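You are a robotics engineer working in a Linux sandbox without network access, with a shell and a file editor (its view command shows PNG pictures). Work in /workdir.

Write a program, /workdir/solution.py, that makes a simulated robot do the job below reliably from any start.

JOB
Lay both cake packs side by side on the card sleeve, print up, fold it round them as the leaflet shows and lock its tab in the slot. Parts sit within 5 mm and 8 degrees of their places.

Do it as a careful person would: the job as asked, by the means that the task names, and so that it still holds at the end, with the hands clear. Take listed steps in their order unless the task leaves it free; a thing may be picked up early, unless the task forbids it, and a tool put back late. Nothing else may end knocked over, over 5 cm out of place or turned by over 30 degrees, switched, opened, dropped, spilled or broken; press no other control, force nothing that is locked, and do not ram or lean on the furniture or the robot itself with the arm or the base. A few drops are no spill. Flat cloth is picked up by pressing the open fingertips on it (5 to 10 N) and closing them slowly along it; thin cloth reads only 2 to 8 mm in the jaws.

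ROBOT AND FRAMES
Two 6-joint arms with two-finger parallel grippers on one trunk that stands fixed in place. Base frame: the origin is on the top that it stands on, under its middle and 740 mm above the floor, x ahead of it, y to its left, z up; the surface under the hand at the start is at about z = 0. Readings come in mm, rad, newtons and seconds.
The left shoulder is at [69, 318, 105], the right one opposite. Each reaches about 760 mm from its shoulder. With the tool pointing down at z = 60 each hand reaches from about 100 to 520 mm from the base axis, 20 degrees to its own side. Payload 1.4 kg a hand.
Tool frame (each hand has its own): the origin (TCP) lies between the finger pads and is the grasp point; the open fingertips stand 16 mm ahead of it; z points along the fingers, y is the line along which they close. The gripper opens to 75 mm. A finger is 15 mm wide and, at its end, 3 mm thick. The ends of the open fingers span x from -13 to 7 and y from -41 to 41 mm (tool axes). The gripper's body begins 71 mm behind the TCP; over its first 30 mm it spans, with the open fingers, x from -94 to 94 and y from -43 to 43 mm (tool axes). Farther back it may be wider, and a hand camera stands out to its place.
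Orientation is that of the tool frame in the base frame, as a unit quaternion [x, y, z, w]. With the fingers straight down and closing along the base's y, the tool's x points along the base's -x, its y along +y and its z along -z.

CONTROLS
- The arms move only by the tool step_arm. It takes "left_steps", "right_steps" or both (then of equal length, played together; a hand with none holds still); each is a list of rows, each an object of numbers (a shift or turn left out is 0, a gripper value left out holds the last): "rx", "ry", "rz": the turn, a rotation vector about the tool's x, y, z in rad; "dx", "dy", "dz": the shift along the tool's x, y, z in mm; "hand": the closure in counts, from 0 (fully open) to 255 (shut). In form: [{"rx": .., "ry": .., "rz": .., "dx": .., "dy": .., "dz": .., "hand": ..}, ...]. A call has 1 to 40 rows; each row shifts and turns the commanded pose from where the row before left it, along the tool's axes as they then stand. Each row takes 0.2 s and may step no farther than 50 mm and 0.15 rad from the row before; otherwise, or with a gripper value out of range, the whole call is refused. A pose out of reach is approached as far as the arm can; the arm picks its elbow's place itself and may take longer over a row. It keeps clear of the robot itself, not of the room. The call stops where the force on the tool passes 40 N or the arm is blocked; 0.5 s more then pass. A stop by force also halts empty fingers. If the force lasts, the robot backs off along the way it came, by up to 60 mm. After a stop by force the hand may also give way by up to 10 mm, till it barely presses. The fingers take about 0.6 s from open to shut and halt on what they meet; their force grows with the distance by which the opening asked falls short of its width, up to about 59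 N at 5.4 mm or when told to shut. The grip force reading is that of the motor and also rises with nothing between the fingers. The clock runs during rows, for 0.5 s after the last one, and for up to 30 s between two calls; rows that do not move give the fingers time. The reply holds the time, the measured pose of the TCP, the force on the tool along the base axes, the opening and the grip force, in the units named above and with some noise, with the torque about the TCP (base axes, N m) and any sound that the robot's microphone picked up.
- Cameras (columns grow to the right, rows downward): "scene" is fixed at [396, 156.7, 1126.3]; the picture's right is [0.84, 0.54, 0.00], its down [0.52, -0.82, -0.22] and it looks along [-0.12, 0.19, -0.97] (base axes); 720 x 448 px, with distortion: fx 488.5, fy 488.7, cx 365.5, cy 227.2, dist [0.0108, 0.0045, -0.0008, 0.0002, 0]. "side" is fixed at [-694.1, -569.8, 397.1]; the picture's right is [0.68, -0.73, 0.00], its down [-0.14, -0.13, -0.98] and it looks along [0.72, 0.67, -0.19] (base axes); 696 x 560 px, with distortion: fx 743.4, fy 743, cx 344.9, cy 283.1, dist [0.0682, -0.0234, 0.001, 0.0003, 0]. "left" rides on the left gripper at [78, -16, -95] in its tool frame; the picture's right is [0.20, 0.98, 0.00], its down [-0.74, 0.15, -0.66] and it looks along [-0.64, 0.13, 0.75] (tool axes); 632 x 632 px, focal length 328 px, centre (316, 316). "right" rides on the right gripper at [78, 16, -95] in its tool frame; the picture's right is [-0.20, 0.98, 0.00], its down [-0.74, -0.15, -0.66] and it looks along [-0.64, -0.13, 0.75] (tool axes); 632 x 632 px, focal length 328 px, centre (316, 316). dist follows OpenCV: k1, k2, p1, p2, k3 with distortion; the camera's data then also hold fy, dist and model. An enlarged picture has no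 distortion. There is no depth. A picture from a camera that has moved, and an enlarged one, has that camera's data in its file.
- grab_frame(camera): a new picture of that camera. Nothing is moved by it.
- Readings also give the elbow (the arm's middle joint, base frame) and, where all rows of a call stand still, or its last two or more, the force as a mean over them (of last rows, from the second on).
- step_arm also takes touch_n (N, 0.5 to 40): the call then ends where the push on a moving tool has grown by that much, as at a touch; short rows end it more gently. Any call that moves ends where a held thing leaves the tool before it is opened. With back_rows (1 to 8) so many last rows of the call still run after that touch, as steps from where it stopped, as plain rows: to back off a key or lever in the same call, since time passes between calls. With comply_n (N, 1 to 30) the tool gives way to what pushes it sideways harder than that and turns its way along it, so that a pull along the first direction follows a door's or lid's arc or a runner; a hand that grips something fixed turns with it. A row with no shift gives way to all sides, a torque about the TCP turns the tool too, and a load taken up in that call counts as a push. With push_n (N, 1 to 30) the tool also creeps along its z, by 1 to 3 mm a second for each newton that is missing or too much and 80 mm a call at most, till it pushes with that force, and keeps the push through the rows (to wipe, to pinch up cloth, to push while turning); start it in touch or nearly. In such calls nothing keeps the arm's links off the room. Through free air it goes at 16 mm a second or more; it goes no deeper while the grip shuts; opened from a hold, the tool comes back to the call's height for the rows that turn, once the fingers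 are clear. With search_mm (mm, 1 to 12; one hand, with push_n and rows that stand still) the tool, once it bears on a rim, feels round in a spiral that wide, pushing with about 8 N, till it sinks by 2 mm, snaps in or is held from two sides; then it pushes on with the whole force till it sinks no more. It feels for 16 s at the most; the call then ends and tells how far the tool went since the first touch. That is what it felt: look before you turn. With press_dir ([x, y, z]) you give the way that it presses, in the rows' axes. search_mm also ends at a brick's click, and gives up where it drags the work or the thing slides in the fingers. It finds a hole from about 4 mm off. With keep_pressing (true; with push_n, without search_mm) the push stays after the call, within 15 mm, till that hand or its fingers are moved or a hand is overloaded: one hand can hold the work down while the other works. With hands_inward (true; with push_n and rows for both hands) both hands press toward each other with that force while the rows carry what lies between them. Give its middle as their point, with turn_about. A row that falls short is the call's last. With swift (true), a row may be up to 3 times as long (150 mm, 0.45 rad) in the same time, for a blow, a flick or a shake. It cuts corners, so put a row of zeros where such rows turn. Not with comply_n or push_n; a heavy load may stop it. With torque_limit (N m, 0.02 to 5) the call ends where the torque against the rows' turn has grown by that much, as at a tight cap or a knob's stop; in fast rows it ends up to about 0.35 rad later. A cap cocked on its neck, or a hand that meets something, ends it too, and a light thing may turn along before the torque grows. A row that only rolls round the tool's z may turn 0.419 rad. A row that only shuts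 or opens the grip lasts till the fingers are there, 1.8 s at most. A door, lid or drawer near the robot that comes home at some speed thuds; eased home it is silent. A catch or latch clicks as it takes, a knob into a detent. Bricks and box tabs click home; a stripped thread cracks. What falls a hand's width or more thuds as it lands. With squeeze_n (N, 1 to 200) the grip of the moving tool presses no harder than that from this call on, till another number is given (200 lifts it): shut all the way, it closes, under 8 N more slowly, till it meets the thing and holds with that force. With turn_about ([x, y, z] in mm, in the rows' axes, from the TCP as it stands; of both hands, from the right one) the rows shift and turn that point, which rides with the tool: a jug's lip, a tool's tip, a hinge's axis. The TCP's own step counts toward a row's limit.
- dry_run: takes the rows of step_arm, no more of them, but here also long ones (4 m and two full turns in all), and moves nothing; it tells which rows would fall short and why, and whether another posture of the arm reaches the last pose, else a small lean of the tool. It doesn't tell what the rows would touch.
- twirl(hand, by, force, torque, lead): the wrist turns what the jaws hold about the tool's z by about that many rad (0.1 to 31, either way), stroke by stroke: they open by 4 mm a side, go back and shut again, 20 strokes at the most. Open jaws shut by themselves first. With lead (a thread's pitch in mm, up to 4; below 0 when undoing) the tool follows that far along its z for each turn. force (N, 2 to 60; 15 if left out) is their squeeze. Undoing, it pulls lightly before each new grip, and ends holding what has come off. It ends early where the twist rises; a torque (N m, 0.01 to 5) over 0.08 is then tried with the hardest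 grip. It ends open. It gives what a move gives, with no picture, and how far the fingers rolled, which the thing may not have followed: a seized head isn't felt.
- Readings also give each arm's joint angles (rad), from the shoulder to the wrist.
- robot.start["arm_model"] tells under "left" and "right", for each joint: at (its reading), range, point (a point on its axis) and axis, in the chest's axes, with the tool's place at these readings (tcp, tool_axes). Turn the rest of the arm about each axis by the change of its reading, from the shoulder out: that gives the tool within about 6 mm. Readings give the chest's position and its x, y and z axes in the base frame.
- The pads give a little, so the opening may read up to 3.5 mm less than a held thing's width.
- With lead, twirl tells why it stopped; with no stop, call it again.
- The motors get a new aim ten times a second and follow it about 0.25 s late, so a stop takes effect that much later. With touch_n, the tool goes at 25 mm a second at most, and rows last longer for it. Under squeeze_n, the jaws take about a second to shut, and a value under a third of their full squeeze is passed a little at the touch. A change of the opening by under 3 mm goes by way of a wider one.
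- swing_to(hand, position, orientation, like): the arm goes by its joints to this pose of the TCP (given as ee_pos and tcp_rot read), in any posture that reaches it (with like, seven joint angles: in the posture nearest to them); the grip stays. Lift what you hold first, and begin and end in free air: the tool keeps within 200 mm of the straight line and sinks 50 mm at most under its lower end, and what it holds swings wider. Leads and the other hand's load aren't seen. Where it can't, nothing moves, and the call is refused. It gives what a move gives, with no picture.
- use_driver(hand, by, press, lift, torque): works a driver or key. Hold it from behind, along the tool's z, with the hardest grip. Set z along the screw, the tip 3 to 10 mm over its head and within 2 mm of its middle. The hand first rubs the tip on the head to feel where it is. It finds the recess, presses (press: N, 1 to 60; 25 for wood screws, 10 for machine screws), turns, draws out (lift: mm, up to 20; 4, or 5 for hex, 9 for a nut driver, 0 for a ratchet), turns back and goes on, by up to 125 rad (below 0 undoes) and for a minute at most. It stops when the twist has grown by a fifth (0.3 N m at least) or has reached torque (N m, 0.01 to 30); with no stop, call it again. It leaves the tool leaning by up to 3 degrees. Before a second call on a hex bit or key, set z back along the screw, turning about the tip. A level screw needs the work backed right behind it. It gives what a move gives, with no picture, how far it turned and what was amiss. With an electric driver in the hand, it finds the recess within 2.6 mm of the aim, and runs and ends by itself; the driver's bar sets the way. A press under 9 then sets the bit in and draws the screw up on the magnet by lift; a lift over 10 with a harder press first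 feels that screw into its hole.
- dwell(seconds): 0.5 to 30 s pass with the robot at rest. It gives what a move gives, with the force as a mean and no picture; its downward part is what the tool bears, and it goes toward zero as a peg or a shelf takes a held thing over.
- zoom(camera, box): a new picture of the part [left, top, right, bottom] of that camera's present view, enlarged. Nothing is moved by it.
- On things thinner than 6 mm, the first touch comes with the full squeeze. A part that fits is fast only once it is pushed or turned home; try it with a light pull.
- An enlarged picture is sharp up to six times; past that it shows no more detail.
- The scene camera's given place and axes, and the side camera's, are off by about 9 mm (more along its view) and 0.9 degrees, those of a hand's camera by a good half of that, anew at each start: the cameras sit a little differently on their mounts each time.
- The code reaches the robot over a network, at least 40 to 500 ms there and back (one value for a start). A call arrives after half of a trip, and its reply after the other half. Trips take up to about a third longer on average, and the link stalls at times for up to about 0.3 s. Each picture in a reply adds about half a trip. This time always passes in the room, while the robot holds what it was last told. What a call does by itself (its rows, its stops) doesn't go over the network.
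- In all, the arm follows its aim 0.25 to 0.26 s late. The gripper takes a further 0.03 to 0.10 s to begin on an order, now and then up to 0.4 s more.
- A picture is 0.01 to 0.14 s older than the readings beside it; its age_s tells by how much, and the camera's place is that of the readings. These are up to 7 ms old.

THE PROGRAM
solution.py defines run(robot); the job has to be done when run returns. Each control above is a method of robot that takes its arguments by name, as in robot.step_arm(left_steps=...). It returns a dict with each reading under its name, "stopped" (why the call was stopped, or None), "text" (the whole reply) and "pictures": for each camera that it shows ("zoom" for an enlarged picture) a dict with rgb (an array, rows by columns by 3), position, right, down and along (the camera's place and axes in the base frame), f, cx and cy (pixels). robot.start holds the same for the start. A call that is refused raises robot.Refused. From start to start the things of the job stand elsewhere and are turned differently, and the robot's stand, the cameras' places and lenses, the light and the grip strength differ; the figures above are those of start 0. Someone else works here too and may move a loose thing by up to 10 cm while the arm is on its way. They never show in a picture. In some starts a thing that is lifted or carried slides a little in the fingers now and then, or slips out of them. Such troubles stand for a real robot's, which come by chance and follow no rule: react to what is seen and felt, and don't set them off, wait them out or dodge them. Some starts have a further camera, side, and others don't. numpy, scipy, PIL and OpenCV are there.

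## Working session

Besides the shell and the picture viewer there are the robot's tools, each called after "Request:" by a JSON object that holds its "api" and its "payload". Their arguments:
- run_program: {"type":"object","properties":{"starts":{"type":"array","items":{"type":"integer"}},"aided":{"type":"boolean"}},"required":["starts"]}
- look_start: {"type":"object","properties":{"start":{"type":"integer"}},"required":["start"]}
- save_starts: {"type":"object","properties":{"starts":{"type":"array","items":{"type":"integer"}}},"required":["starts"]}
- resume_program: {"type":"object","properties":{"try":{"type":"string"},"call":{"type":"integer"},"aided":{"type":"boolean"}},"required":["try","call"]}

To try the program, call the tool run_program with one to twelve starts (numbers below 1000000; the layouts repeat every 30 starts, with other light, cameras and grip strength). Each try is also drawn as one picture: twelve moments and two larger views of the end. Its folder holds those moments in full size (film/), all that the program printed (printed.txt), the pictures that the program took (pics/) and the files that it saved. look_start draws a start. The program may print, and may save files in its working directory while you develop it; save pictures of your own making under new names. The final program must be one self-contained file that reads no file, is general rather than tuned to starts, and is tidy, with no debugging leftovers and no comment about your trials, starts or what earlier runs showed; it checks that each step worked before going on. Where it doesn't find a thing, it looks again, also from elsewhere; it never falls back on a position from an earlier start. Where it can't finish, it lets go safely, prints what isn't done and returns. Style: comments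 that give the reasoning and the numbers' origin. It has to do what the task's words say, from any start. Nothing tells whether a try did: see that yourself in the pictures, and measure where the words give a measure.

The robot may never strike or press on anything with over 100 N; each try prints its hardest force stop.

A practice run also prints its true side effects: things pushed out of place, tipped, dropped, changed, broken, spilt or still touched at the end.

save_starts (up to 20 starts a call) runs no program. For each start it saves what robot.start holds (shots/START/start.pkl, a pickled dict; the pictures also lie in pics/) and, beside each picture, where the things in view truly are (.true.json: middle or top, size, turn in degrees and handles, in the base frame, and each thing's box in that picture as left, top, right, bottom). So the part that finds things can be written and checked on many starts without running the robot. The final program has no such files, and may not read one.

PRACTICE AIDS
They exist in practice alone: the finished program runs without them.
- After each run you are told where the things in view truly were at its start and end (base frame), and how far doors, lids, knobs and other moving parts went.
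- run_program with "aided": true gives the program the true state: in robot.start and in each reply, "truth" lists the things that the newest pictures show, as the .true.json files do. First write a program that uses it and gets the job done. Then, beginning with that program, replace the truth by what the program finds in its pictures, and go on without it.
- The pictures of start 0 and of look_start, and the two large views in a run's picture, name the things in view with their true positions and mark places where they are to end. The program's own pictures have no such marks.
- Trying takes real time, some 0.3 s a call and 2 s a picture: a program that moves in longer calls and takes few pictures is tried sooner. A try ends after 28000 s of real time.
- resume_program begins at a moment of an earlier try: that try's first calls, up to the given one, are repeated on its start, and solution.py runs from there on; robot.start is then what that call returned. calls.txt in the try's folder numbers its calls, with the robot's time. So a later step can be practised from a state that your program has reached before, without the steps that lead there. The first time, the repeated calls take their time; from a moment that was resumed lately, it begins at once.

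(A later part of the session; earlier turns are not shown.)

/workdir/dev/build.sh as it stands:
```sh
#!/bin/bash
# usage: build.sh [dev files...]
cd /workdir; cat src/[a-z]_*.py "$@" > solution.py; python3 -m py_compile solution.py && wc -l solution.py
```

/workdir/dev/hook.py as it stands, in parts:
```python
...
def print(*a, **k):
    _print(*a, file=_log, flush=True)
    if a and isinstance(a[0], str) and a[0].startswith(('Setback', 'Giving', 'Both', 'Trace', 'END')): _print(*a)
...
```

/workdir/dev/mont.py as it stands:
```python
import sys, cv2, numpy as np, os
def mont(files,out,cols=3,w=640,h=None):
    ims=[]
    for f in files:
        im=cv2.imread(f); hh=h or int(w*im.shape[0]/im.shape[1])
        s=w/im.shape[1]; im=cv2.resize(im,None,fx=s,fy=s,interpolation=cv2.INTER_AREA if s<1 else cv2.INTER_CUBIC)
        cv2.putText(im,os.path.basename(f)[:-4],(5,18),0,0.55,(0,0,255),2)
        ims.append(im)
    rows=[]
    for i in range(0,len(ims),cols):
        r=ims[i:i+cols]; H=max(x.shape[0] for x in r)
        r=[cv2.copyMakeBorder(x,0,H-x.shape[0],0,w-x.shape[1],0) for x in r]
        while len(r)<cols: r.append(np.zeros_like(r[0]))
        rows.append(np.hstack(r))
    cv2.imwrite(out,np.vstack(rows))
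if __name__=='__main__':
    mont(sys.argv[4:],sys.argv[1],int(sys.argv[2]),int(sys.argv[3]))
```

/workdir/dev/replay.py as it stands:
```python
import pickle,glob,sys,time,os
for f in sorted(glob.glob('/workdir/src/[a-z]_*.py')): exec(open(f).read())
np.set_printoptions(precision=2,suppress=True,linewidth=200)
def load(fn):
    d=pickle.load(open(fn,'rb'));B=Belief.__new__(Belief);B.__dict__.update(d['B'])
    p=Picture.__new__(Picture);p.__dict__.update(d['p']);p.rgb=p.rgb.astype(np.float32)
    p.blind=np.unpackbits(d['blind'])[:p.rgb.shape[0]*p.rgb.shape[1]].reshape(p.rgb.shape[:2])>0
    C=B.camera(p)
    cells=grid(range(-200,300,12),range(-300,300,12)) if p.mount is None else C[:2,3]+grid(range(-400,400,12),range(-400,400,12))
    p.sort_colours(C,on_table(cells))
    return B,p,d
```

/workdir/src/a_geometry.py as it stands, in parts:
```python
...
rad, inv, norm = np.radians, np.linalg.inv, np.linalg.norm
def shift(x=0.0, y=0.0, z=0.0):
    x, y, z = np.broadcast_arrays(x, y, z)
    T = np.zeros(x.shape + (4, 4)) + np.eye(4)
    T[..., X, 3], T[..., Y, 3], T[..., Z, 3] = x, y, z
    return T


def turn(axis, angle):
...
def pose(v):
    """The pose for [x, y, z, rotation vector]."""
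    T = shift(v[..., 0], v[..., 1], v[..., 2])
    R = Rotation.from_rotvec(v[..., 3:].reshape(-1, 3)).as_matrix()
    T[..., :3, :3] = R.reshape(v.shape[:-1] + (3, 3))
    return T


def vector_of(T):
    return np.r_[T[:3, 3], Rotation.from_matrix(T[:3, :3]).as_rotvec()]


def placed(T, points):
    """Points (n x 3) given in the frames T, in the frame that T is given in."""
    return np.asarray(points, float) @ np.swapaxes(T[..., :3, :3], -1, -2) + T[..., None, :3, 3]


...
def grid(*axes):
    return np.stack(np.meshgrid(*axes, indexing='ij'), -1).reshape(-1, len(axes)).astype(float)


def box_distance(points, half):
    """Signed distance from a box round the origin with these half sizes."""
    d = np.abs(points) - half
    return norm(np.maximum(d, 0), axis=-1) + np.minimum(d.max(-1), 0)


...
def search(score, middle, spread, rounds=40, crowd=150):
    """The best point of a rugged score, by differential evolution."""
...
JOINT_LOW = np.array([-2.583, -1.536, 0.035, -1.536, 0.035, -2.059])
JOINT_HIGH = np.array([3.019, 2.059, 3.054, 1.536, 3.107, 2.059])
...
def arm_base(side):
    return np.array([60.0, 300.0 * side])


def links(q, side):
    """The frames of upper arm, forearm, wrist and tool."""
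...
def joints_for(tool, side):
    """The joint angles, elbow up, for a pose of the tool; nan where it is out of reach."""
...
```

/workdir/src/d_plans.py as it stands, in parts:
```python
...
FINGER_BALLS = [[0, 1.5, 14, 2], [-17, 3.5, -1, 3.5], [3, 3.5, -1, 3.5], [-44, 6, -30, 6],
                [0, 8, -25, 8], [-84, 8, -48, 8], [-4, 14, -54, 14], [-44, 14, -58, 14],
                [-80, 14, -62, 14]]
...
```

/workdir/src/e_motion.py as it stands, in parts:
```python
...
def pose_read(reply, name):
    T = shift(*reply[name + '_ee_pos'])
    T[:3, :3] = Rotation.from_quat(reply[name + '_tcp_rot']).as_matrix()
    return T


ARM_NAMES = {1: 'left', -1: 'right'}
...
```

```bash
cd /workdir; cat > dev/x_guard.py <<'E'


def run(robot):
    import re, pickle, time
    side = 1 if robot.start['left_ee_pos'][1] > 400 or robot.start['right_ee_pos'][1] > -400 else -1
    name = ARM_NAMES[side]
    aim = pose_read(robot.start, name)
    q0 = joints_for(aim, side)
    rng = np.random.default_rng(int(abs(aim[0, 3] * 10))); out = []; t0 = time.time()
    while len(out) < 500 and time.time() - t0 < 420:
        mast = len(out) % 3 == 2
        c = np.zeros(2) if mast else arm_base(side)
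        a = rng.uniform(-np.pi, np.pi); d = np.array([np.cos(a), np.sin(a), 0])
        tilt = rng.uniform(0, 0.8); b = rng.uniform(-np.pi, np.pi)
        R = pose(np.r_[0, 0, 0, tilt * np.cos(b), tilt * np.sin(b), 0]) @ turn(Z, rng.uniform(-np.pi, np.pi)) @ turn(X, np.pi)
        z = rng.choice([10, 25, 50, 80, 120, 180])
        r = np.linspace(300, 40, 33)
        T = shift(c[0] + r * d[0], c[1] + r * d[1], z) @ R
        q = joints_for(T, side)
        ok = np.logical_and.accumulate(np.nan_to_num(np.minimum(q - JOINT_LOW, JOINT_HIGH - q).min(-1), nan=-1) > 0.01)
        if ok.sum() < 20 or norm(T[0, :2, 3] - (arm_base(side) if mast else 0)) < 240: continue
        T, q = T[ok], q[ok]
        mid = np.array([q[0, 0], 0.2, 1.7, 0.9, np.pi / 2, q[0, 5]]); m0 = np.r_[q0[0], mid[1:5], 0]
        way = [m0, (2 * m0 + mid) / 3, (m0 + 2 * mid) / 3, mid, (2 * mid + q[0]) / 3, (mid + 2 * q[0]) / 3]
        rows = []; A = aim
        for P in list(links(np.array(way), side)[-1]) + list(T):
            rows.append(dict(zip(('dx', 'dy', 'dz', 'rx', 'ry', 'rz'), vector_of(inv(A) @ P).tolist()))); A = P
        try: text = robot.dry_run(**{name + '_steps': rows})['text']
        except robot.Refused as e: print(e); continue
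        out.append((side, q, text))
    pickle.dump(out, open('guard.pkl', 'wb')); print(len(out), time.time() - t0)
E
dev/build.sh dev/x_guard.py
```

```text
1930 solution.py
```

Request:
{"api": "run_program", "payload": {"starts": [0,5], "aided": true}}

```text
start 0: the program ran to its end; ended at 62 s after 389 calls; force stops 0; side effects: none; picture: runs/041_start0/film.png
truly, at the start (base frame, mm): card sleeve middle [189.0, 221.0, 1.0], turned 62.0 degrees; cake pack middle [286.0, 492.0, 20.0], turned 146.0 degrees; cake pack middle [434.0, 553.0, 20.0], turned -165.0 degrees; card sleeve tab wall middle [297.0, 425.0, 8.0], turned to 20.0 degrees (shut 90.0, open 0.0); card sleeve top panel middle [263.0, 360.0, 1.0], turned to -0.0 degrees (shut 90.0, open 0.0); twin pack leaflet middle [430.0, 24.0, 133.0], turned -122.0 degrees; card sleeve side wall middle [228.0, 294.0, 1.0], turned to -0.0 degrees (shut 90.0, open 0.0)
truly, at the end (base frame, mm): card sleeve middle [189.0, 221.0, 1.0], turned 62.0 degrees; cake pack middle [286.0, 492.0, 20.0], turned 146.0 degrees; cake pack middle [434.0, 553.0, 20.0], turned -165.0 degrees; card sleeve tab wall middle [297.0, 425.0, 8.0], turned to 20.0 degrees (shut 90.0, open 0.0); card sleeve top panel middle [263.0, 360.0, 1.0], turned to -0.0 degrees (shut 90.0, open 0.0); twin pack leaflet middle [430.0, 24.0, 133.0], turned -122.0 degrees; card sleeve side wall middle [228.0, 294.0, 1.0], turned to -0.0 degrees (shut 90.0, open 0.0)
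truly, parts that move: card sleeve tab wall turns from 90 (shut) to 0 (open) degrees: 20 at the start, 20 to 20 on the way, 20 at the end; card sleeve top panel turns from 90 (shut) to 0 (open) degrees: -0 at the start, -0 to -0 on the way, -0 at the end; card sleeve side wall turns from 90 (shut) to 0 (open) degrees: -0 at the start, -0 to -0 on the way, -0 at the end
389 420.49389910697937

start 5: the program ran to its end; ended at 90 s after 372 calls; force stops 0; side effects: none; picture: runs/041_start5/film.png
truly, at the start (base frame, mm): card sleeve middle [158.0, -167.0, 1.0], turned -158.0 degrees; cake pack middle [213.0, -332.0, 20.0], turned 93.0 degrees; cake pack middle [-4.0, -537.0, 20.0], turned -65.0 degrees; card sleeve side wall middle [81.0, -197.0, 1.0], turned to -0.0 degrees (shut 90.0, open 0.0); card sleeve top panel middle [11.0, -225.0, 1.0], turned to -0.0 degrees (shut 90.0, open 0.0)
truly, at the end (base frame, mm): card sleeve middle [158.0, -167.0, 1.0], turned -158.0 degrees; cake pack middle [213.0, -332.0, 20.0], turned 93.0 degrees; cake pack middle [-4.0, -537.0, 20.0], turned -65.0 degrees; card sleeve side wall middle [81.0, -197.0, 1.0], turned to -0.0 degrees (shut 90.0, open 0.0); card sleeve top panel middle [11.0, -225.0, 1.0], turned to -0.0 degrees (shut 90.0, open 0.0)
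truly, parts that move: card sleeve side wall turns from 90 (shut) to 0 (open) degrees: -0 at the start, -0 to -0 on the way, -0 at the end; card sleeve top panel turns from 90 (shut) to 0 (open) degrees: -0 at the start, -0 to -0 on the way, -0 at the end
372 422.2844569683075
```

```bash
cd /workdir; cat > dev/t_guard.py <<'E'
exec(open('/workdir/dev/replay.py').read())
import re,collections
D=[];why=collections.Counter()
for fn in ('runs/041_start0/guard.pkl','runs/041_start5/guard.pkl'):
    for side,q,text in pickle.load(open(fn,'rb')):
        m=re.search(r'fall short: row ([\d, ]+)\(row (\d+): ([^;]*);',text)
        if not m: why['free',side]+=1; D.append((side,q,len(q),'free')); continue
        k=int(m[2])-7; why[m[3][:40],side,k>0]+=1
        if k>0: D.append((side,q,k,m[3]))
if __name__=='__main__':
    print(why)
    for side,q,k,w in [d for d in D if 'body' in d[3]][:60]:
        T=links(q[k],side)[-1]; base=arm_base(side); p=T[:3,3]
        mast=norm(links(q[-1],side)[-1][:2,3])<norm(links(q[-1],side)[-1][:2,3]-base)
        c=np.zeros(2) if mast else base; u=(c-p[:2])/norm(c-p[:2])
        print(side,'mast' if mast else 'base','r %.0f z %.0f az %.0f'%(norm(p[:2]-c),p[2],np.degrees(np.arctan2(-u[1],-u[0]))),'toward in tool',(T[:3,:3].T@np.r_[u,0]).round(1),'down',T[2,2].round(2))
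E
python3 dev/t_guard.py
```

```text
Counter({("the arm would meet the robot's body", 1, True): 492, ("the arm would meet the robot's body", 1, False): 164, ('free', 1): 86, ('the arm would meet the other arm', 1, False): 18, ('the arm would meet the other arm', 1, True): 1})
1 base r 129 z 25 az 82 toward in tool [0.7 0.7 0.1] down -0.9
1 mast r 162 z 80 az 17 toward in tool [-0.8  0.2 -0.6] down -0.79
1 base r 162 z 10 az 91 toward in tool [-0.3 -1.  -0. ] down -1.0
1 mast r 72 z 10 az 15 toward in tool [ 0.9 -0.5 -0. ] down -1.0
1 base r 162 z 10 az 99 toward in tool [-0.1  1.   0. ] down -0.89
1 base r 186 z 25 az 9 toward in tool [ 1.  -0.1 -0.2] down -0.97
1 base r 194 z 80 az -31 toward in tool [ 0.7 -0.5 -0.5] down -0.79
1 mast r 89 z 80 az -25 toward in tool [-0.2 -0.9 -0.2] down -0.96
1 base r 129 z 10 az 153 toward in tool [ 0.3 -1.  -0. ] down -0.8
1 base r 146 z 25 az 123 toward in tool [-0.4 -0.9  0.2] down -0.99
1 base r 146 z 80 az 92 toward in tool [ 0.8 -0.5 -0.2] down -0.73
1 base r 113 z 10 az -23 toward in tool [ 0.4 -0.8 -0.4] down -0.78
1 mast r 48 z 180 az 3 toward in tool [ 0.6 -0.4 -0.6] down -0.72
1 base r 162 z 25 az 60 toward in tool [-0.   1.  -0.3] down -0.93
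1 base r 97 z 50 az 32 toward in tool [0.8 0.6 0.3] down -0.91
1 mast r 129 z 10 az 25 toward in tool [-0.9 -0.5  0.2] down -0.98
1 base r 154 z 10 az 159 toward in tool [-0.3 -0.9 -0.1] down -0.99
1 base r 138 z 50 az 116 toward in tool [ 0.6 -0.8 -0.2] down -0.97
1 base r 89 z 80 az 29 toward in tool [ 0.6 -0.7  0.3] down -0.95
1 base r 138 z 50 az 39 toward in tool [ 0.2 -0.8 -0.6] down -0.75
1 base r 81 z 120 az 27 toward in tool [ 0.8 -0.5  0. ] down -1.0
1 base r 121 z 25 az 58 toward in tool [ 0.9  0.4 -0.1] down -0.99
1 base r 113 z 120 az 117 toward in tool [ 1.  -0.  -0.3] down -0.93
1 mast r 194 z 10 az 22 toward in tool [ 0.7 -0.2 -0.7] down -0.74
1 base r 178 z 25 az 64 toward in tool [ 1.  -0.3 -0.2] down -0.99
1 base r 113 z 25 az 96 toward in tool [1.  0.2 0. ] down -0.8
1 base r 113 z 50 az 11 toward in tool [0.3 0.9 0.1] down -0.99
1 base r 138 z 25 az 46 toward in tool [1.  0.2 0. ] down -1.0
1 base r 113 z 10 az 28 toward in tool [0.9 0.3 0.1] down -0.99
1 mast r 48 z 180 az 8 toward in tool [ 1.  -0.1 -0. ] down -0.96
1 base r 121 z 10 az 15 toward in tool [-0.   1.  -0.1] down -1.0
1 base r 81 z 10 az -38 toward in tool [ 1.  -0.   0.1] down -0.75
1 mast r 64 z 80 az 20 toward in tool [-0.8 -0.5  0.4] down -0.89
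1 base r 121 z 80 az -52 toward in tool [-0.2  1.  -0. ] down -1.0
1 base r 89 z 50 az 0 toward in tool [ 0.9  0.4 -0. ] down -1.0
1 mast r 89 z 50 az 22 toward in tool [ 0.1 -1.  -0. ] down -1.0
1 base r 121 z 80 az 12 toward in tool [ 0.5 -0.9 -0.2] down -0.76
1 mast r 89 z 120 az 6 toward in tool [ 0.9 -0.5 -0.2] down -0.98
1 base r 73 z 80 az -37 toward in tool [ 0.9  0.4 -0. ] down -1.0
1 base r 178 z 25 az 119 toward in tool [ 0.  -0.9 -0.5] down -0.83
1 base r 105 z 10 az 6 toward in tool [0.8 0.3 0.4] down -0.79
1 base r 170 z 25 az 121 toward in tool [ 0.9 -0.4 -0.3] down -0.86
1 base r 105 z 10 az 38 toward in tool [0.4 0.8 0.4] down -0.93
1 mast r 97 z 25 az -29 toward in tool [ 0.5  0.8 -0.2] down -0.7
1 base r 137 z 80 az -48 toward in tool [ 1.  -0.1 -0.1] down -1.0
1 base r 154 z 80 az 89 toward in tool [-0.1 -0.8 -0.5] down -0.77
1 base r 105 z 25 az 37 toward in tool [-0.2 -1.   0.1] down -0.82
1 mast r 162 z 80 az 13 toward in tool [ 0.8 -0.1 -0.6] down -0.76
1 mast r 81 z 80 az -5 toward in tool [-0.3 -1.  -0. ] down -0.98
1 base r 121 z 80 az -15 toward in tool [-0.5 -0.8  0. ] down -0.7
1 base r 121 z 50 az -50 toward in tool [ 0.2  1.  -0. ] down -0.96
1 base r 137 z 50 az 114 toward in tool [ 0.5  0.8 -0.4] down -0.86
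1 mast r 113 z 10 az 22 toward in tool [ 0.9 -0.4 -0. ] down -1.0
1 base r 113 z 50 az 46 toward in tool [0.7 0.6 0.4] down -0.92
1 base r 121 z 25 az 113 toward in tool [ 0.8  0.6 -0.1] down -0.92
1 mast r 89 z 50 az 14 toward in tool [-0.1 -1.  -0.1] down -0.99
1 base r 162 z 25 az -37 toward in tool [-0.2 -1.  -0.2] down -0.98
1 base r 170 z 25 az -53 toward in tool [ 0.9 -0.4 -0.2] down -0.93
1 base r 170 z 10 az 40 toward in tool [-0.6  0.8  0.1] down -0.97
1 base r 64 z 120 az 0 toward in tool [ 1.  -0.1 -0.1] down -0.98
```

```bash
cd /workdir; cat > dev/t_guard2.py <<'E'
__name__='x'
exec(open('/workdir/dev/t_guard.py').read())
from scipy.optimize import least_squares
D=[d for d in D if 'body' in d[3]]
qa=np.array([q[k-1] for s,q,k,w in D]); qb=np.array([q[k] for s,q,k,w in D])
Ta,Tb=links(qa,1)[-1],links(qb,1)[-1]
side=1
def hand(p):
    h=[[-44,0,-135,34],[-44,0,-100,34],[p[0],p[1],p[2],p[3]],[35,-8,-112,12],*grid([-80,-5],[-31,31],[-68],[12])]
    h+=[[x,s*(37.5+y),z,r] for s in (-1,1) for x,y,z,r in FINGER_BALLS]
    return np.array(h,float)
def cyl(P,c,r,h):
    d=np.stack([norm(P[...,:2]-c,axis=-1)-r,P[...,2]-h],-1)
    return norm(np.maximum(d,0),axis=-1)+np.minimum(d.max(-1),0)
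def parts(T,p):
    h=hand(p);P=placed(T,h[:,:3]);b=arm_base(1)
    g=np.array([box_distance(P-np.r_[b,0],[p[4],p[5],p[6]]),cyl(P,b,p[7],p[8]),cyl(P,np.zeros(2),p[9],p[10]),cyl(P,np.zeros(2),p[11],2000)])-h[:,3]-p[12]
    return g
def gap(T,p): return parts(T,p).min((0,2))
p0=np.array([78,-16,-105,20, 36,100,20, 45,130, 45,50,20, 15.])
f=lambda p:np.r_[(gap(Ta,p)+gap(Tb,p))/2,(p-p0)*0.05]
r=least_squares(f,p0,loss='soft_l1',f_scale=3);p=r.x;print(p.round(1))
a,b=gap(Ta,p),gap(Tb,p)
print('blocked gap pct',np.percentile(b,[1,10,50,90,95,99,100]).round(1),'free',np.percentile(a,[0,1,10,50,90]).round(1))
g=parts(Tb,p);which=g.min(2).argmin(0);ball=g.min(0).argmin(-1)
for w in range(4): print(w,(which==w).sum(),np.percentile(b[which==w],[5,50,95]).round(1) if (which==w).any() else '')
for k in np.unique(ball): print('ball',k,hand(p)[k].round(),(ball==k).sum(),np.percentile(b[ball==k],[5,50,95]).round(1))
for i in np.argsort(-b)[:14]:
    T=Tb[i];print(b[i].round(),which[i],ball[i],T[:3,3].round(),qb[i].round(2))
E
python3 dev/t_guard2.py
```

```text
[ 87.6 -21.5 -95.9  14.7  -5.9  60.3  32.9   9.5 112.   -1.5  40.2 -46.9  52.4]
blocked gap pct [-25.5 -11.1  -3.3   3.7   6.8  13.4  26.9] free [-30.3 -21.2  -5.3   3.4  10.2]
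0 133 [-14.1  -3.5   4.1]
1 258 [-12.7  -3.3   6. ]
2 65 [-13.5  -3.2   7.6]
3 36 [-26.4  -1.3   9.5]
ball 0 [ -44.    0. -135.   34.] 8 [-31.4  -7.3   5. ]
ball 1 [ -44.    0. -100.   34.] 4 [-25.  -12.2   0.9]
ball 2 [ 88. -21. -96.  15.] 119 [-12.7  -2.4   9.3]
ball 3 [  35.   -8. -112.   12.] 4 [-10.2  -6.2   9.4]
ball 4 [-80. -31. -68.  12.] 3 [-4.3 -0.6  6.1]
ball 5 [-80.  31. -68.  12.] 1 [7.7 7.7 7.7]
ball 6 [ -5. -31. -68.  12.] 1 [3. 3. 3.]
ball 8 [  0. -39.  14.   2.] 21 [-24.6  -6.4   4.1]
ball 9 [-17. -41.  -1.   4.] 5 [-11.3  -6.8   0.1]
ball 10 [  3. -41.  -1.   4.] 23 [-5.8  0.7 12.9]
ball 11 [-44. -44. -30.   6.] 3 [-9.9 -1.2  1.8]
ball 12 [  0. -46. -25.   8.] 28 [-9.8 -4.4  1.4]
ball 13 [-84. -46. -48.   8.] 9 [-15.1  -2.3   4.9]
ball 14 [ -4. -52. -54.  14.] 56 [-11.   -2.8   4.4]
ball 15 [-44. -52. -58.  14.] 18 [-15.8  -4.2   3.6]
ball 16 [-80. -52. -62.  14.] 20 [-9.9 -0.6  6.8]
ball 17 [ 0. 39. 14.  2.] 26 [-16.2  -7.4   3.7]
ball 18 [-17.  41.  -1.   4.] 5 [-6.9 -1.1  0.7]
ball 19 [ 3. 41. -1.  4.] 17 [-9.8 -0.6  5.7]
ball 20 [-44.  44. -30.   6.] 2 [-5.  -4.4 -3.7]
ball 21 [  0.  46. -25.   8.] 24 [-9.3 -3.8  2.2]
ball 22 [-84.  46. -48.   8.] 3 [-11.2  -3.7   1.8]
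ball 23 [ -4.  52. -54.  14.] 69 [-11.8  -3.2   3.9]
ball 24 [-44.  52. -58.  14.] 11 [-7.9 -4.2  1.1]
ball 25 [-80.  52. -62.  14.] 12 [-21.   -5.6   0.8]
27.0 1 10 [166. 340. 120.] [ 0.29 -0.31  2.24  1.47  2.02  0.1 ]
24.0 1 2 [134. 238. 120.] [ 0.98 -0.61  2.26  1.41  1.74  0.03]
21.0 1 17 [139. 259.  80.] [ 0.27 -0.27  2.33  1.36  1.45 -0.03]
15.0 1 2 [ 30. 451. 120.] [-0.91 -0.34  2.36  1.3   2.34  0.01]
13.0 0 8 [104. 404.  80.] [-0.68 -0.25  2.33  1.31  1.87 -0.12]
13.0 2 2 [ 99. -83.  50.] [1.47 0.23 1.89 0.66 1.78 0.98]
13.0 1 10 [ 91. 365. 120.] [-1.41 -0.56  2.26  1.53  1.34 -0.41]
12.0 3 3 [ 48.   7. 180.] [ 1.48 -0.18  1.81  1.22  1.59  1.56]
11.0 1 10 [140. 308. 120.] [ 0.09 -0.55  2.25  1.48  1.64 -0.1 ]
11.0 3 2 [ 88.   9. 120.] [1.46 0.12 1.7  1.28 1.78 1.07]
10.0 1 2 [164. 311.  10.] [-0.46  0.28  2.33  1.15  1.31 -0.15]
9.0 1 2 [139. 285.  80.] [-0.18 -0.31  2.36  1.42  1.23 -0.68]
9.0 1 2 [  8. 401. 120.] [-2.39 -0.7   2.3   1.32  1.26 -0.29]
9.0 3 15 [ 76. -83. 120.] [ 1.78  0.23  1.7   0.96  1.93 -1.27]
```

```bash
cd /workdir; echo == 9; grep -v 'travel miss' runs/039_start9/log.txt | sed -n '/> lay_packs/,$p' | grep -E 'release|snug|press |^   *T\[|see' | head -44 | sed 's/T\[[^]]*\] f\[0, 0, 20\]//; s/B\[[^]]*\] f\[[^]]*\]//' | cut -c1-170 | awk 'NR>8'; echo == 11; grep -v 'travel miss' runs/039_start11/log.txt | grep -B12 -m2 'did not get' | tail -26 | cut -c1-190
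```

```text
== 9
86 see hand [0, 1, 2] ok[2] no[] [  0   0 103]/[  0   0 104] 0.2s jump[-0.1 -3.1 -2.2]  P(36.8,-0.0,22/91) P(-196.4,324.5,20/8)
         P(-196.5,325.3,20/9) P(37.1,1.2,22/91)
92 see hand [0, 1, 2] ok[0, 1, 2] no[] [20 49 63]/[20 50 64] 0.4s jump[-2.  -1.7  0.7]  P(36.8,-0.0,22/91) P(-38.8,-2.6,46/90)
         P(-39.0,-0.4,46/90 tilt2) P(37.1,1.2,22/91)
99 > release [298s]
101 < release B[-46.3   0.1  52.2] A[ 7.3  0.5 53.7] w53.6 miss2.0 F[-0.8, -0.2, -0.9]  P(-20.2,0.6,22/90) P(36.8,0.2,22/91)
102 see hand [0, 1, 2] ok[0, 1, 2] no[] [56 52 73]/[56 52 73] 0.5s jump[-0.1  0.2  0.4]  P(37.1,0.3,22/91) P(-20.4,0.7,22/91)
         P(-20.2,0.6,22/90) P(36.8,0.2,22/91)
102 > snug_packs [305s]
103 > press [309s]
108 < press sunk 1.8 B[-27.5  -2.2  44.2] A[47.  -1.7 43.5] w74.5 miss0.5 F[-1.1, -1.9, 3.1]
112 see hand [0, 1, 2] ok[0, 1, 2] no[] [86 94 96]/[ 94 100 104] 0.7s jump[-3.3  0.3  0.8]  P(31.5,0.0,22/91) P(-24.7,0.5,22/90)
         P(-18.9,1.2,22/90) P(36.8,0.2,22/91)
113 > press [326s]
118 < press sunk 1.7 B[-33.6   0.6  43.6] A[40.9  0.7 43.9] w74.5 miss0.4 F[0.4, -0.6, 6.1]
122 see hand [0, 1, 2] ok[0, 1, 2] no[] [87 64 54]/[99 64 54] 0.7s jump[1.  0.1 0.3]  P(30.2,-0.6,22/90) P(-20.3,0.5,22/89)
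         P(-15.8,1.0,22/90) P(34.5,0.1,22/90)
124 > press [347s]
129 < press sunk 2.1 B[-56.2   1.2   4.1] A[-56.2   1.2   4.1] w0.0 miss0.7 F[2.6, -0.5, 3.9]
134 see hand [0, 1, 2] ok[0, 1, 2] no[] [118  64  54]/[127  64  54] 0.6s jump[ 4.4 -0.9 -0.1]  P(43.0,-1.1,22/89) P(-8.5,0.5,22/89)
         P(-8.1,1.3,22/88) P(43.1,-0.9,22/88)
136 > press [372s]
142 < press sunk 1.5 B[-59.9  -0.4   3.5] A[-59.9  -0.4   3.5] w0.0 miss0.6 F[-1.3, 0.7, 2.5]
147 see hand [0, 1, 2] ok[0, 1, 2] no[] [116  64  55]/[126  64  55] 0.5s jump[-0.7 -0.2 -0.2]  P(42.7,-1.1,22/89) P(-8.5,0.5,22/89)
         P(-8.1,1.3,22/89) P(44.0,-1.3,22/88)
149 > press [393s]
152 < press sunk 1.4 B[-56.4  -1.1   3.3] A[-56.4  -1.1   3.3] w0.0 miss1.0 F[1.0, 0.5, 4.9]
157 see hand [0, 1, 2] ok[0, 1, 2] no[] [116  64  55]/[126  64  55] 0.4s jump[-0.6 -0.3 -0.1]  P(42.7,-1.1,22/89) P(-8.5,0.5,22/89)
         P(-8.1,1.3,22/89) P(44.0,-1.3,22/88)
160 see hand [0, 1, 2] ok[0, 1, 2] no[] [117  64  55]/[126  64  55] 0.4s jump[0.2 0.2 0.1]  P(42.8,-1.1,22/89) P(-8.5,0.5,22/89)
         P(-8.1,1.3,22/89) P(44.0,-1.3,22/88)
160 > snug_packs [410s]
162 > press [415s]
168 < press sunk 1.9 B[-58.   -0.7   3.8] A[-58.   -0.7   3.8] w0.0 miss0.7 F[-0.7, 0.9, 1.7]
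173 see hand [0, 1, 2] ok[0, 1, 2] no[] [115  64  55]/[125  64  55] 0.4s jump[ 0.9 -0.4 -0.2]  P(42.7,-1.1,22/89) P(-8.5,0.5,22/89)
         P(-8.5,0.4,22/89) P(44.0,-1.3,22/88)
== 11
        T[444 502 136] f[0, 0, 20] P(-115.8,131.4,20/48) P(-155.3,-22.0,20/171)
160 < stroke B[55.  32.6 55. ] A[129.7  26.7  54.7] w74.9 miss3.4 FNone T[444 502 136] f[0, 0, 20] P(-115.8,131.4,20/48) P(-155.3,-22.0,20/171)
plan [447.2 504.9] 136.0 -> [446.4 500.8] 134.0 room [40.2 42.6] cam 1.0 len 8 aside []
160 < bring_sleeve B[55.  32.6 55. ] A[129.7  26.7  54.7] w74.9 miss3.4 FNone T[444 502 136] f[0, 0, 20] P(-115.8,131.4,20/48) P(-155.3,-22.0,20/171)
160 > lay_packs [399s]
160 > pick_up [399s]
160 < pick_up B[55.  32.6 55. ] A[129.7  26.7  54.7] w74.9 miss3.4 FNone T[444 502 136] f[0, 0, 20] P(-115.8,131.4,20/48) P(-155.3,-22.0,20/171)
160 > pick_up [399s]
162 see hand [0, 1, 2] ok[1, 2] no[] [ 0 91 32]/[  0 106  32] 0.3s jump[ 1.8 -0.   2. ] B[447 505 136] f[ 0  0 18] P(-156.2,-21.9,20/170) P(-116.2,131.3,20/48)
        T[444 502 136] f[0, 0, 20] P(-115.8,131.4,20/48) P(-155.3,-22.0,20/171)
165 settle 3.8 -> 2.1 in 2
167 settle 5.5 -> 2.2 in 1
Setback: the fingers did not get the pack
168 > let_go [413s]
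170 < let_go B[-139.7  -45.7   83.5] A[-129.7   13.9   71.7] w61.6 miss7.1 F[0.8, -0.2, -0.1] T[444 502 136] f[0, 0, 20] P(-115.8,131.4,20/48) P(-155.3,-22.0,20/171)
172 see hand [0, 1, 2] ok[0, 1, 2] no[] [202  72 104]/[211  72 104] 0.5s jump[ 1.5 -0.7 -1.2] B[447 504 137] f[ 0  0 18] P(-156.6,-21.7,20/170) P(-115.0,131.0,20/48)
        T[444 502 136] f[0, 0, 20] P(-115.8,131.4,20/48) P(-155.3,-22.0,20/171)
172 > lay_packs [422s]
172 > pick_up [422s]
172 < pick_up B[ 44.4 145.9 188.5] A[110.6 112.9 179.5] w74.5 miss0.8 FNone T[444 502 136] f[0, 0, 20] P(-115.8,131.4,20/48) P(-155.3,-22.0,20/171)
172 > pick_up [422s]
174 see hand [0, 1, 2] ok[1, 2] no[] [  0 110  31]/[  0 110  31] 0.2s jump[ 0.5 -0.6  1.6] B[447 503 137] f[ 0  0 18] P(-156.2,-21.7,20/170) P(-115.3,130.7,20/48)
        T[444 502 136] f[0, 0, 20] P(-115.8,131.4,20/48) P(-155.3,-22.0,20/171)
177 settle 3.3 -> 2.6 in 2
179 settle 3.7 -> 0.9 in 1
Setback: the fingers did not get the pack
```

```bash
cd /workdir; for s in 0 2; do echo == $s; grep -v 'travel miss' runs/039_start$s/log.txt | sed -n '/> crease/,$p' | grep -v '^[0-9]* [>]' | head -22 | cut -c1-190; done
```

```text
== 0
121 settle 2.8 -> 0.9 in 2
125 settle 3.5 -> 3.2 in 3
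132 see hand [0, 1, 2] ok[0] no[1, 2] [49  0  0]/[88  0  0] 2.2s jump[ 1.4  2.4 -0.2] B[351 381 104] f[ 2  0 66] P(37.6,3.6,22/90) P(-17.4,2.3,22/90)
        T[366 345 104] f[0, 0, 18] P(40.7,2.2,22/90) P(-13.1,1.2,22/90)
134 see hand [0, 1, 2] ok[0, 1, 2] no[] [50 83 99]/[ 55 103 134] 1.7s jump[0.1 2.  0.3] B[353 381 104] f[ 1  0 66] P(0.6,2.5,22/90) P(-53.0,1.7,22/89)
        T[366 345 104] f[0, 0, 18] P(40.7,2.2,22/90) P(-13.1,1.2,22/90)
134 < see_folds B[ 10.5 -35.6  92.5] A[32.4 34.2 77.4] w74.8 miss1.4 FNone T[366 345 104] f[0, 0, 18] P(40.7,2.2,22/90) P(-13.1,1.2,22/90)
Setback: the card does not stay curled
136 < let_go B[ 23.9 -31.  155.9] A[ 46.1  38.9 140.9] w74.8 miss2.9 F[-0.7, -1.6, -0.3] T[366 345 104] f[0, 0, 18] P(40.7,2.2,22/90) P(-13.1,1.2,22/90)
138 see hand [0, 1, 2] ok[0, 1, 2] no[] [158  88  96]/[181 100 117] 0.6s jump[28.7  1.8 -0.2] B[360 355 104] f[-2  1 13] P(31.9,2.3,22/90) P(-21.6,1.1,22/90)
        T[366 345 104] f[0, 0, 18] P(40.7,2.2,22/90) P(-13.1,1.2,22/90)
143 settle 5.9 -> 5.8 in 3
147 settle 14.1 -> 5.7 in 3
166 see hand [0, 1, 2] ok[0] no[1] [73  0 38]/[89  0 67] 2.2s jump[ 42.6 -21.3   1.3] B[348 308 101] f[13 38 70] P(76.1,-15.9,22/93) P(25.0,-9.4,22/85)
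        T[352 312 102] f[18, 34, 78] P(26.6,-9.7,22/82) P(-25.1,-12.1,22/82)
168 see hand [0, 1, 2] ok[0, 1, 2] no[] [58 65 45]/[58 65 45] 1.3s jump[-0.5 -2.2  1.1] B[347 308 102] f[15 36 70] P(29.2,-9.8,22/81) P(-22.9,-12.1,22/82)
        T[352 312 102] f[18, 34, 78] P(26.6,-9.7,22/82) P(-25.1,-12.1,22/82)
168 < see_folds B[ 20.2 -39.3  79.2] A[54.4 27.5 78.6] w75.0 miss2.5 FNone T[352 312 102] f[18, 34, 78] P(26.6,-9.7,22/82) P(-25.1,-12.1,22/82)
Setback: the card does not stay curled
170 < let_go B[ 17.2 -36.9 145.4] A[ 51.3  29.9 144.8] w75.0 miss3.1 F[-2.3, 0.3, -1.8] T[352 312 102] f[18, 34, 78] P(26.6,-9.7,22/82) P(-25.1,-12.1,22/82)
172 see hand [0, 1, 2] ok[0, 1, 2] no[] [154  58  62]/[166  65  64] 0.4s jump[ 0.3 -1.2 -0.7] B[347 308 102] f[18 33 81] P(29.4,-9.7,22/82) P(-22.1,-11.7,22/82)
        T[352 312 102] f[18, 34, 78] P(26.6,-9.7,22/82) P(-25.1,-12.1,22/82)
== 2
161 settle 1.6 -> 3.3 in 3
164 settle 3.7 -> 1.0 in 2
183 see hand [0, 1, 2] ok[0, 1, 2] no[] [100  62  47]/[102  64  47] 0.4s jump[5.7 4.6 1.5] B[377 427 111] f[47 13 65] P(30.9,2.0,22/89) P(-19.1,2.1,22/89)
        T[375 419 111] f[47, 13, 65] P(29.9,2.5,22/90) P(-19.9,1.2,22/90)
183 < see_folds B[32.7 56.  83.8] A[ 65.2   0.1 121.7] w74.9 miss1.4 FNone T[375 419 111] f[47, 13, 65] P(29.9,2.5,22/90) P(-19.9,1.2,22/90)
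Setback: the card does not stay curled
185 < let_go B[ 18.5  74.4 145.2] A[ 50.9  18.5 183.2] w74.9 miss2.2 F[0.6, 0.9, 0.2] T[375 419 111] f[47, 13, 65] P(29.9,2.5,22/90) P(-19.9,1.2,22/90)
187 see hand [0, 1, 2] ok[0, 1, 2] no[] [128  66  49]/[128  66  49] 0.3s jump[-1.2 -0.1  0.7] B[377 427 111] f[46 14 66] P(30.8,1.6,22/90) P(-18.8,1.3,22/90)
        T[375 419 111] f[47, 13, 65] P(29.9,2.5,22/90) P(-19.9,1.2,22/90)
190 settle 1.4 -> 1.0 in 1
194 settle 2.8 -> 1.8 in 3
213 see hand [0, 1, 2] ok[0, 1, 2] no[] [105  64  48]/[107  64  48] 0.4s jump[4.1 0.  1.1] B[378 425 112] f[44 15 65] P(31.2,2.1,22/89) P(-18.8,2.2,22/89)
        T[375 416 111] f[44, 16, 65] P(30.8,2.1,22/90) P(-19.5,2.1,22/90)
213 < see_folds B[33.3 47.4 80.6] A[ 69.   -8.7 115. ] w74.9 miss1.1 FNone T[375 416 111] f[44, 16, 65] P(30.8,2.1,22/90) P(-19.5,2.1,22/90)
Setback: the card does not stay curled
215 < let_go B[ 20.6  65.5 143. ] A[ 56.8   9.7 177.5] w74.9 miss1.3 F[-1.9, -0.1, -2.6] T[375 416 111] f[44, 16, 65] P(30.8,2.1,22/90) P(-19.5,2.1,22/90)
217 see hand [0, 1, 2] ok[0, 1, 2] no[] [131  64  48]/[133  66  48] 0.4s jump[ 0.2 -0.2  0.1] B[378 424 111] f[43 17 65] P(31.1,1.5,22/89) P(-17.7,1.3,22/90)
        T[375 416 111] f[44, 16, 65] P(30.8,2.1,22/90) P(-19.5,2.1,22/90)
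217 < crease B[ 42.8  85.7 149.4] A[ 81.   31.4 184. ] w74.9 miss1.9 FNone T[375 416 111] f[44, 16, 65] P(30.8,2.1,22/90) P(-19.5,2.1,22/90)
222 settle 2.3 -> 0.9 in 2
228 see hand [0, 1, 2] ok[0, 1, 2] no[] [113  29  20]/[116  29  21] 0.4s jump[0.9 0.6 2.8] B[378 424 111] f[87 84 92] P(31.8,1.7,22/90) P(-19.1,1.3,22/90)
        T[375 415 111] f[88, 83, 93] P(30.8,2.1,22/90) P(-19.9,1.2,22/90)
```

```bash
cd /workdir; python3 dev/mont.py view/m1.jpg 3 560 runs/039_start9/ov102.jpg runs/039_start9/ov112.jpg runs/039_start9/ov122.jpg runs/039_start0/ov132.jpg runs/039_start0/ov134.jpg runs/039_start11/ov162.jpg
```

```text
(no output)
```

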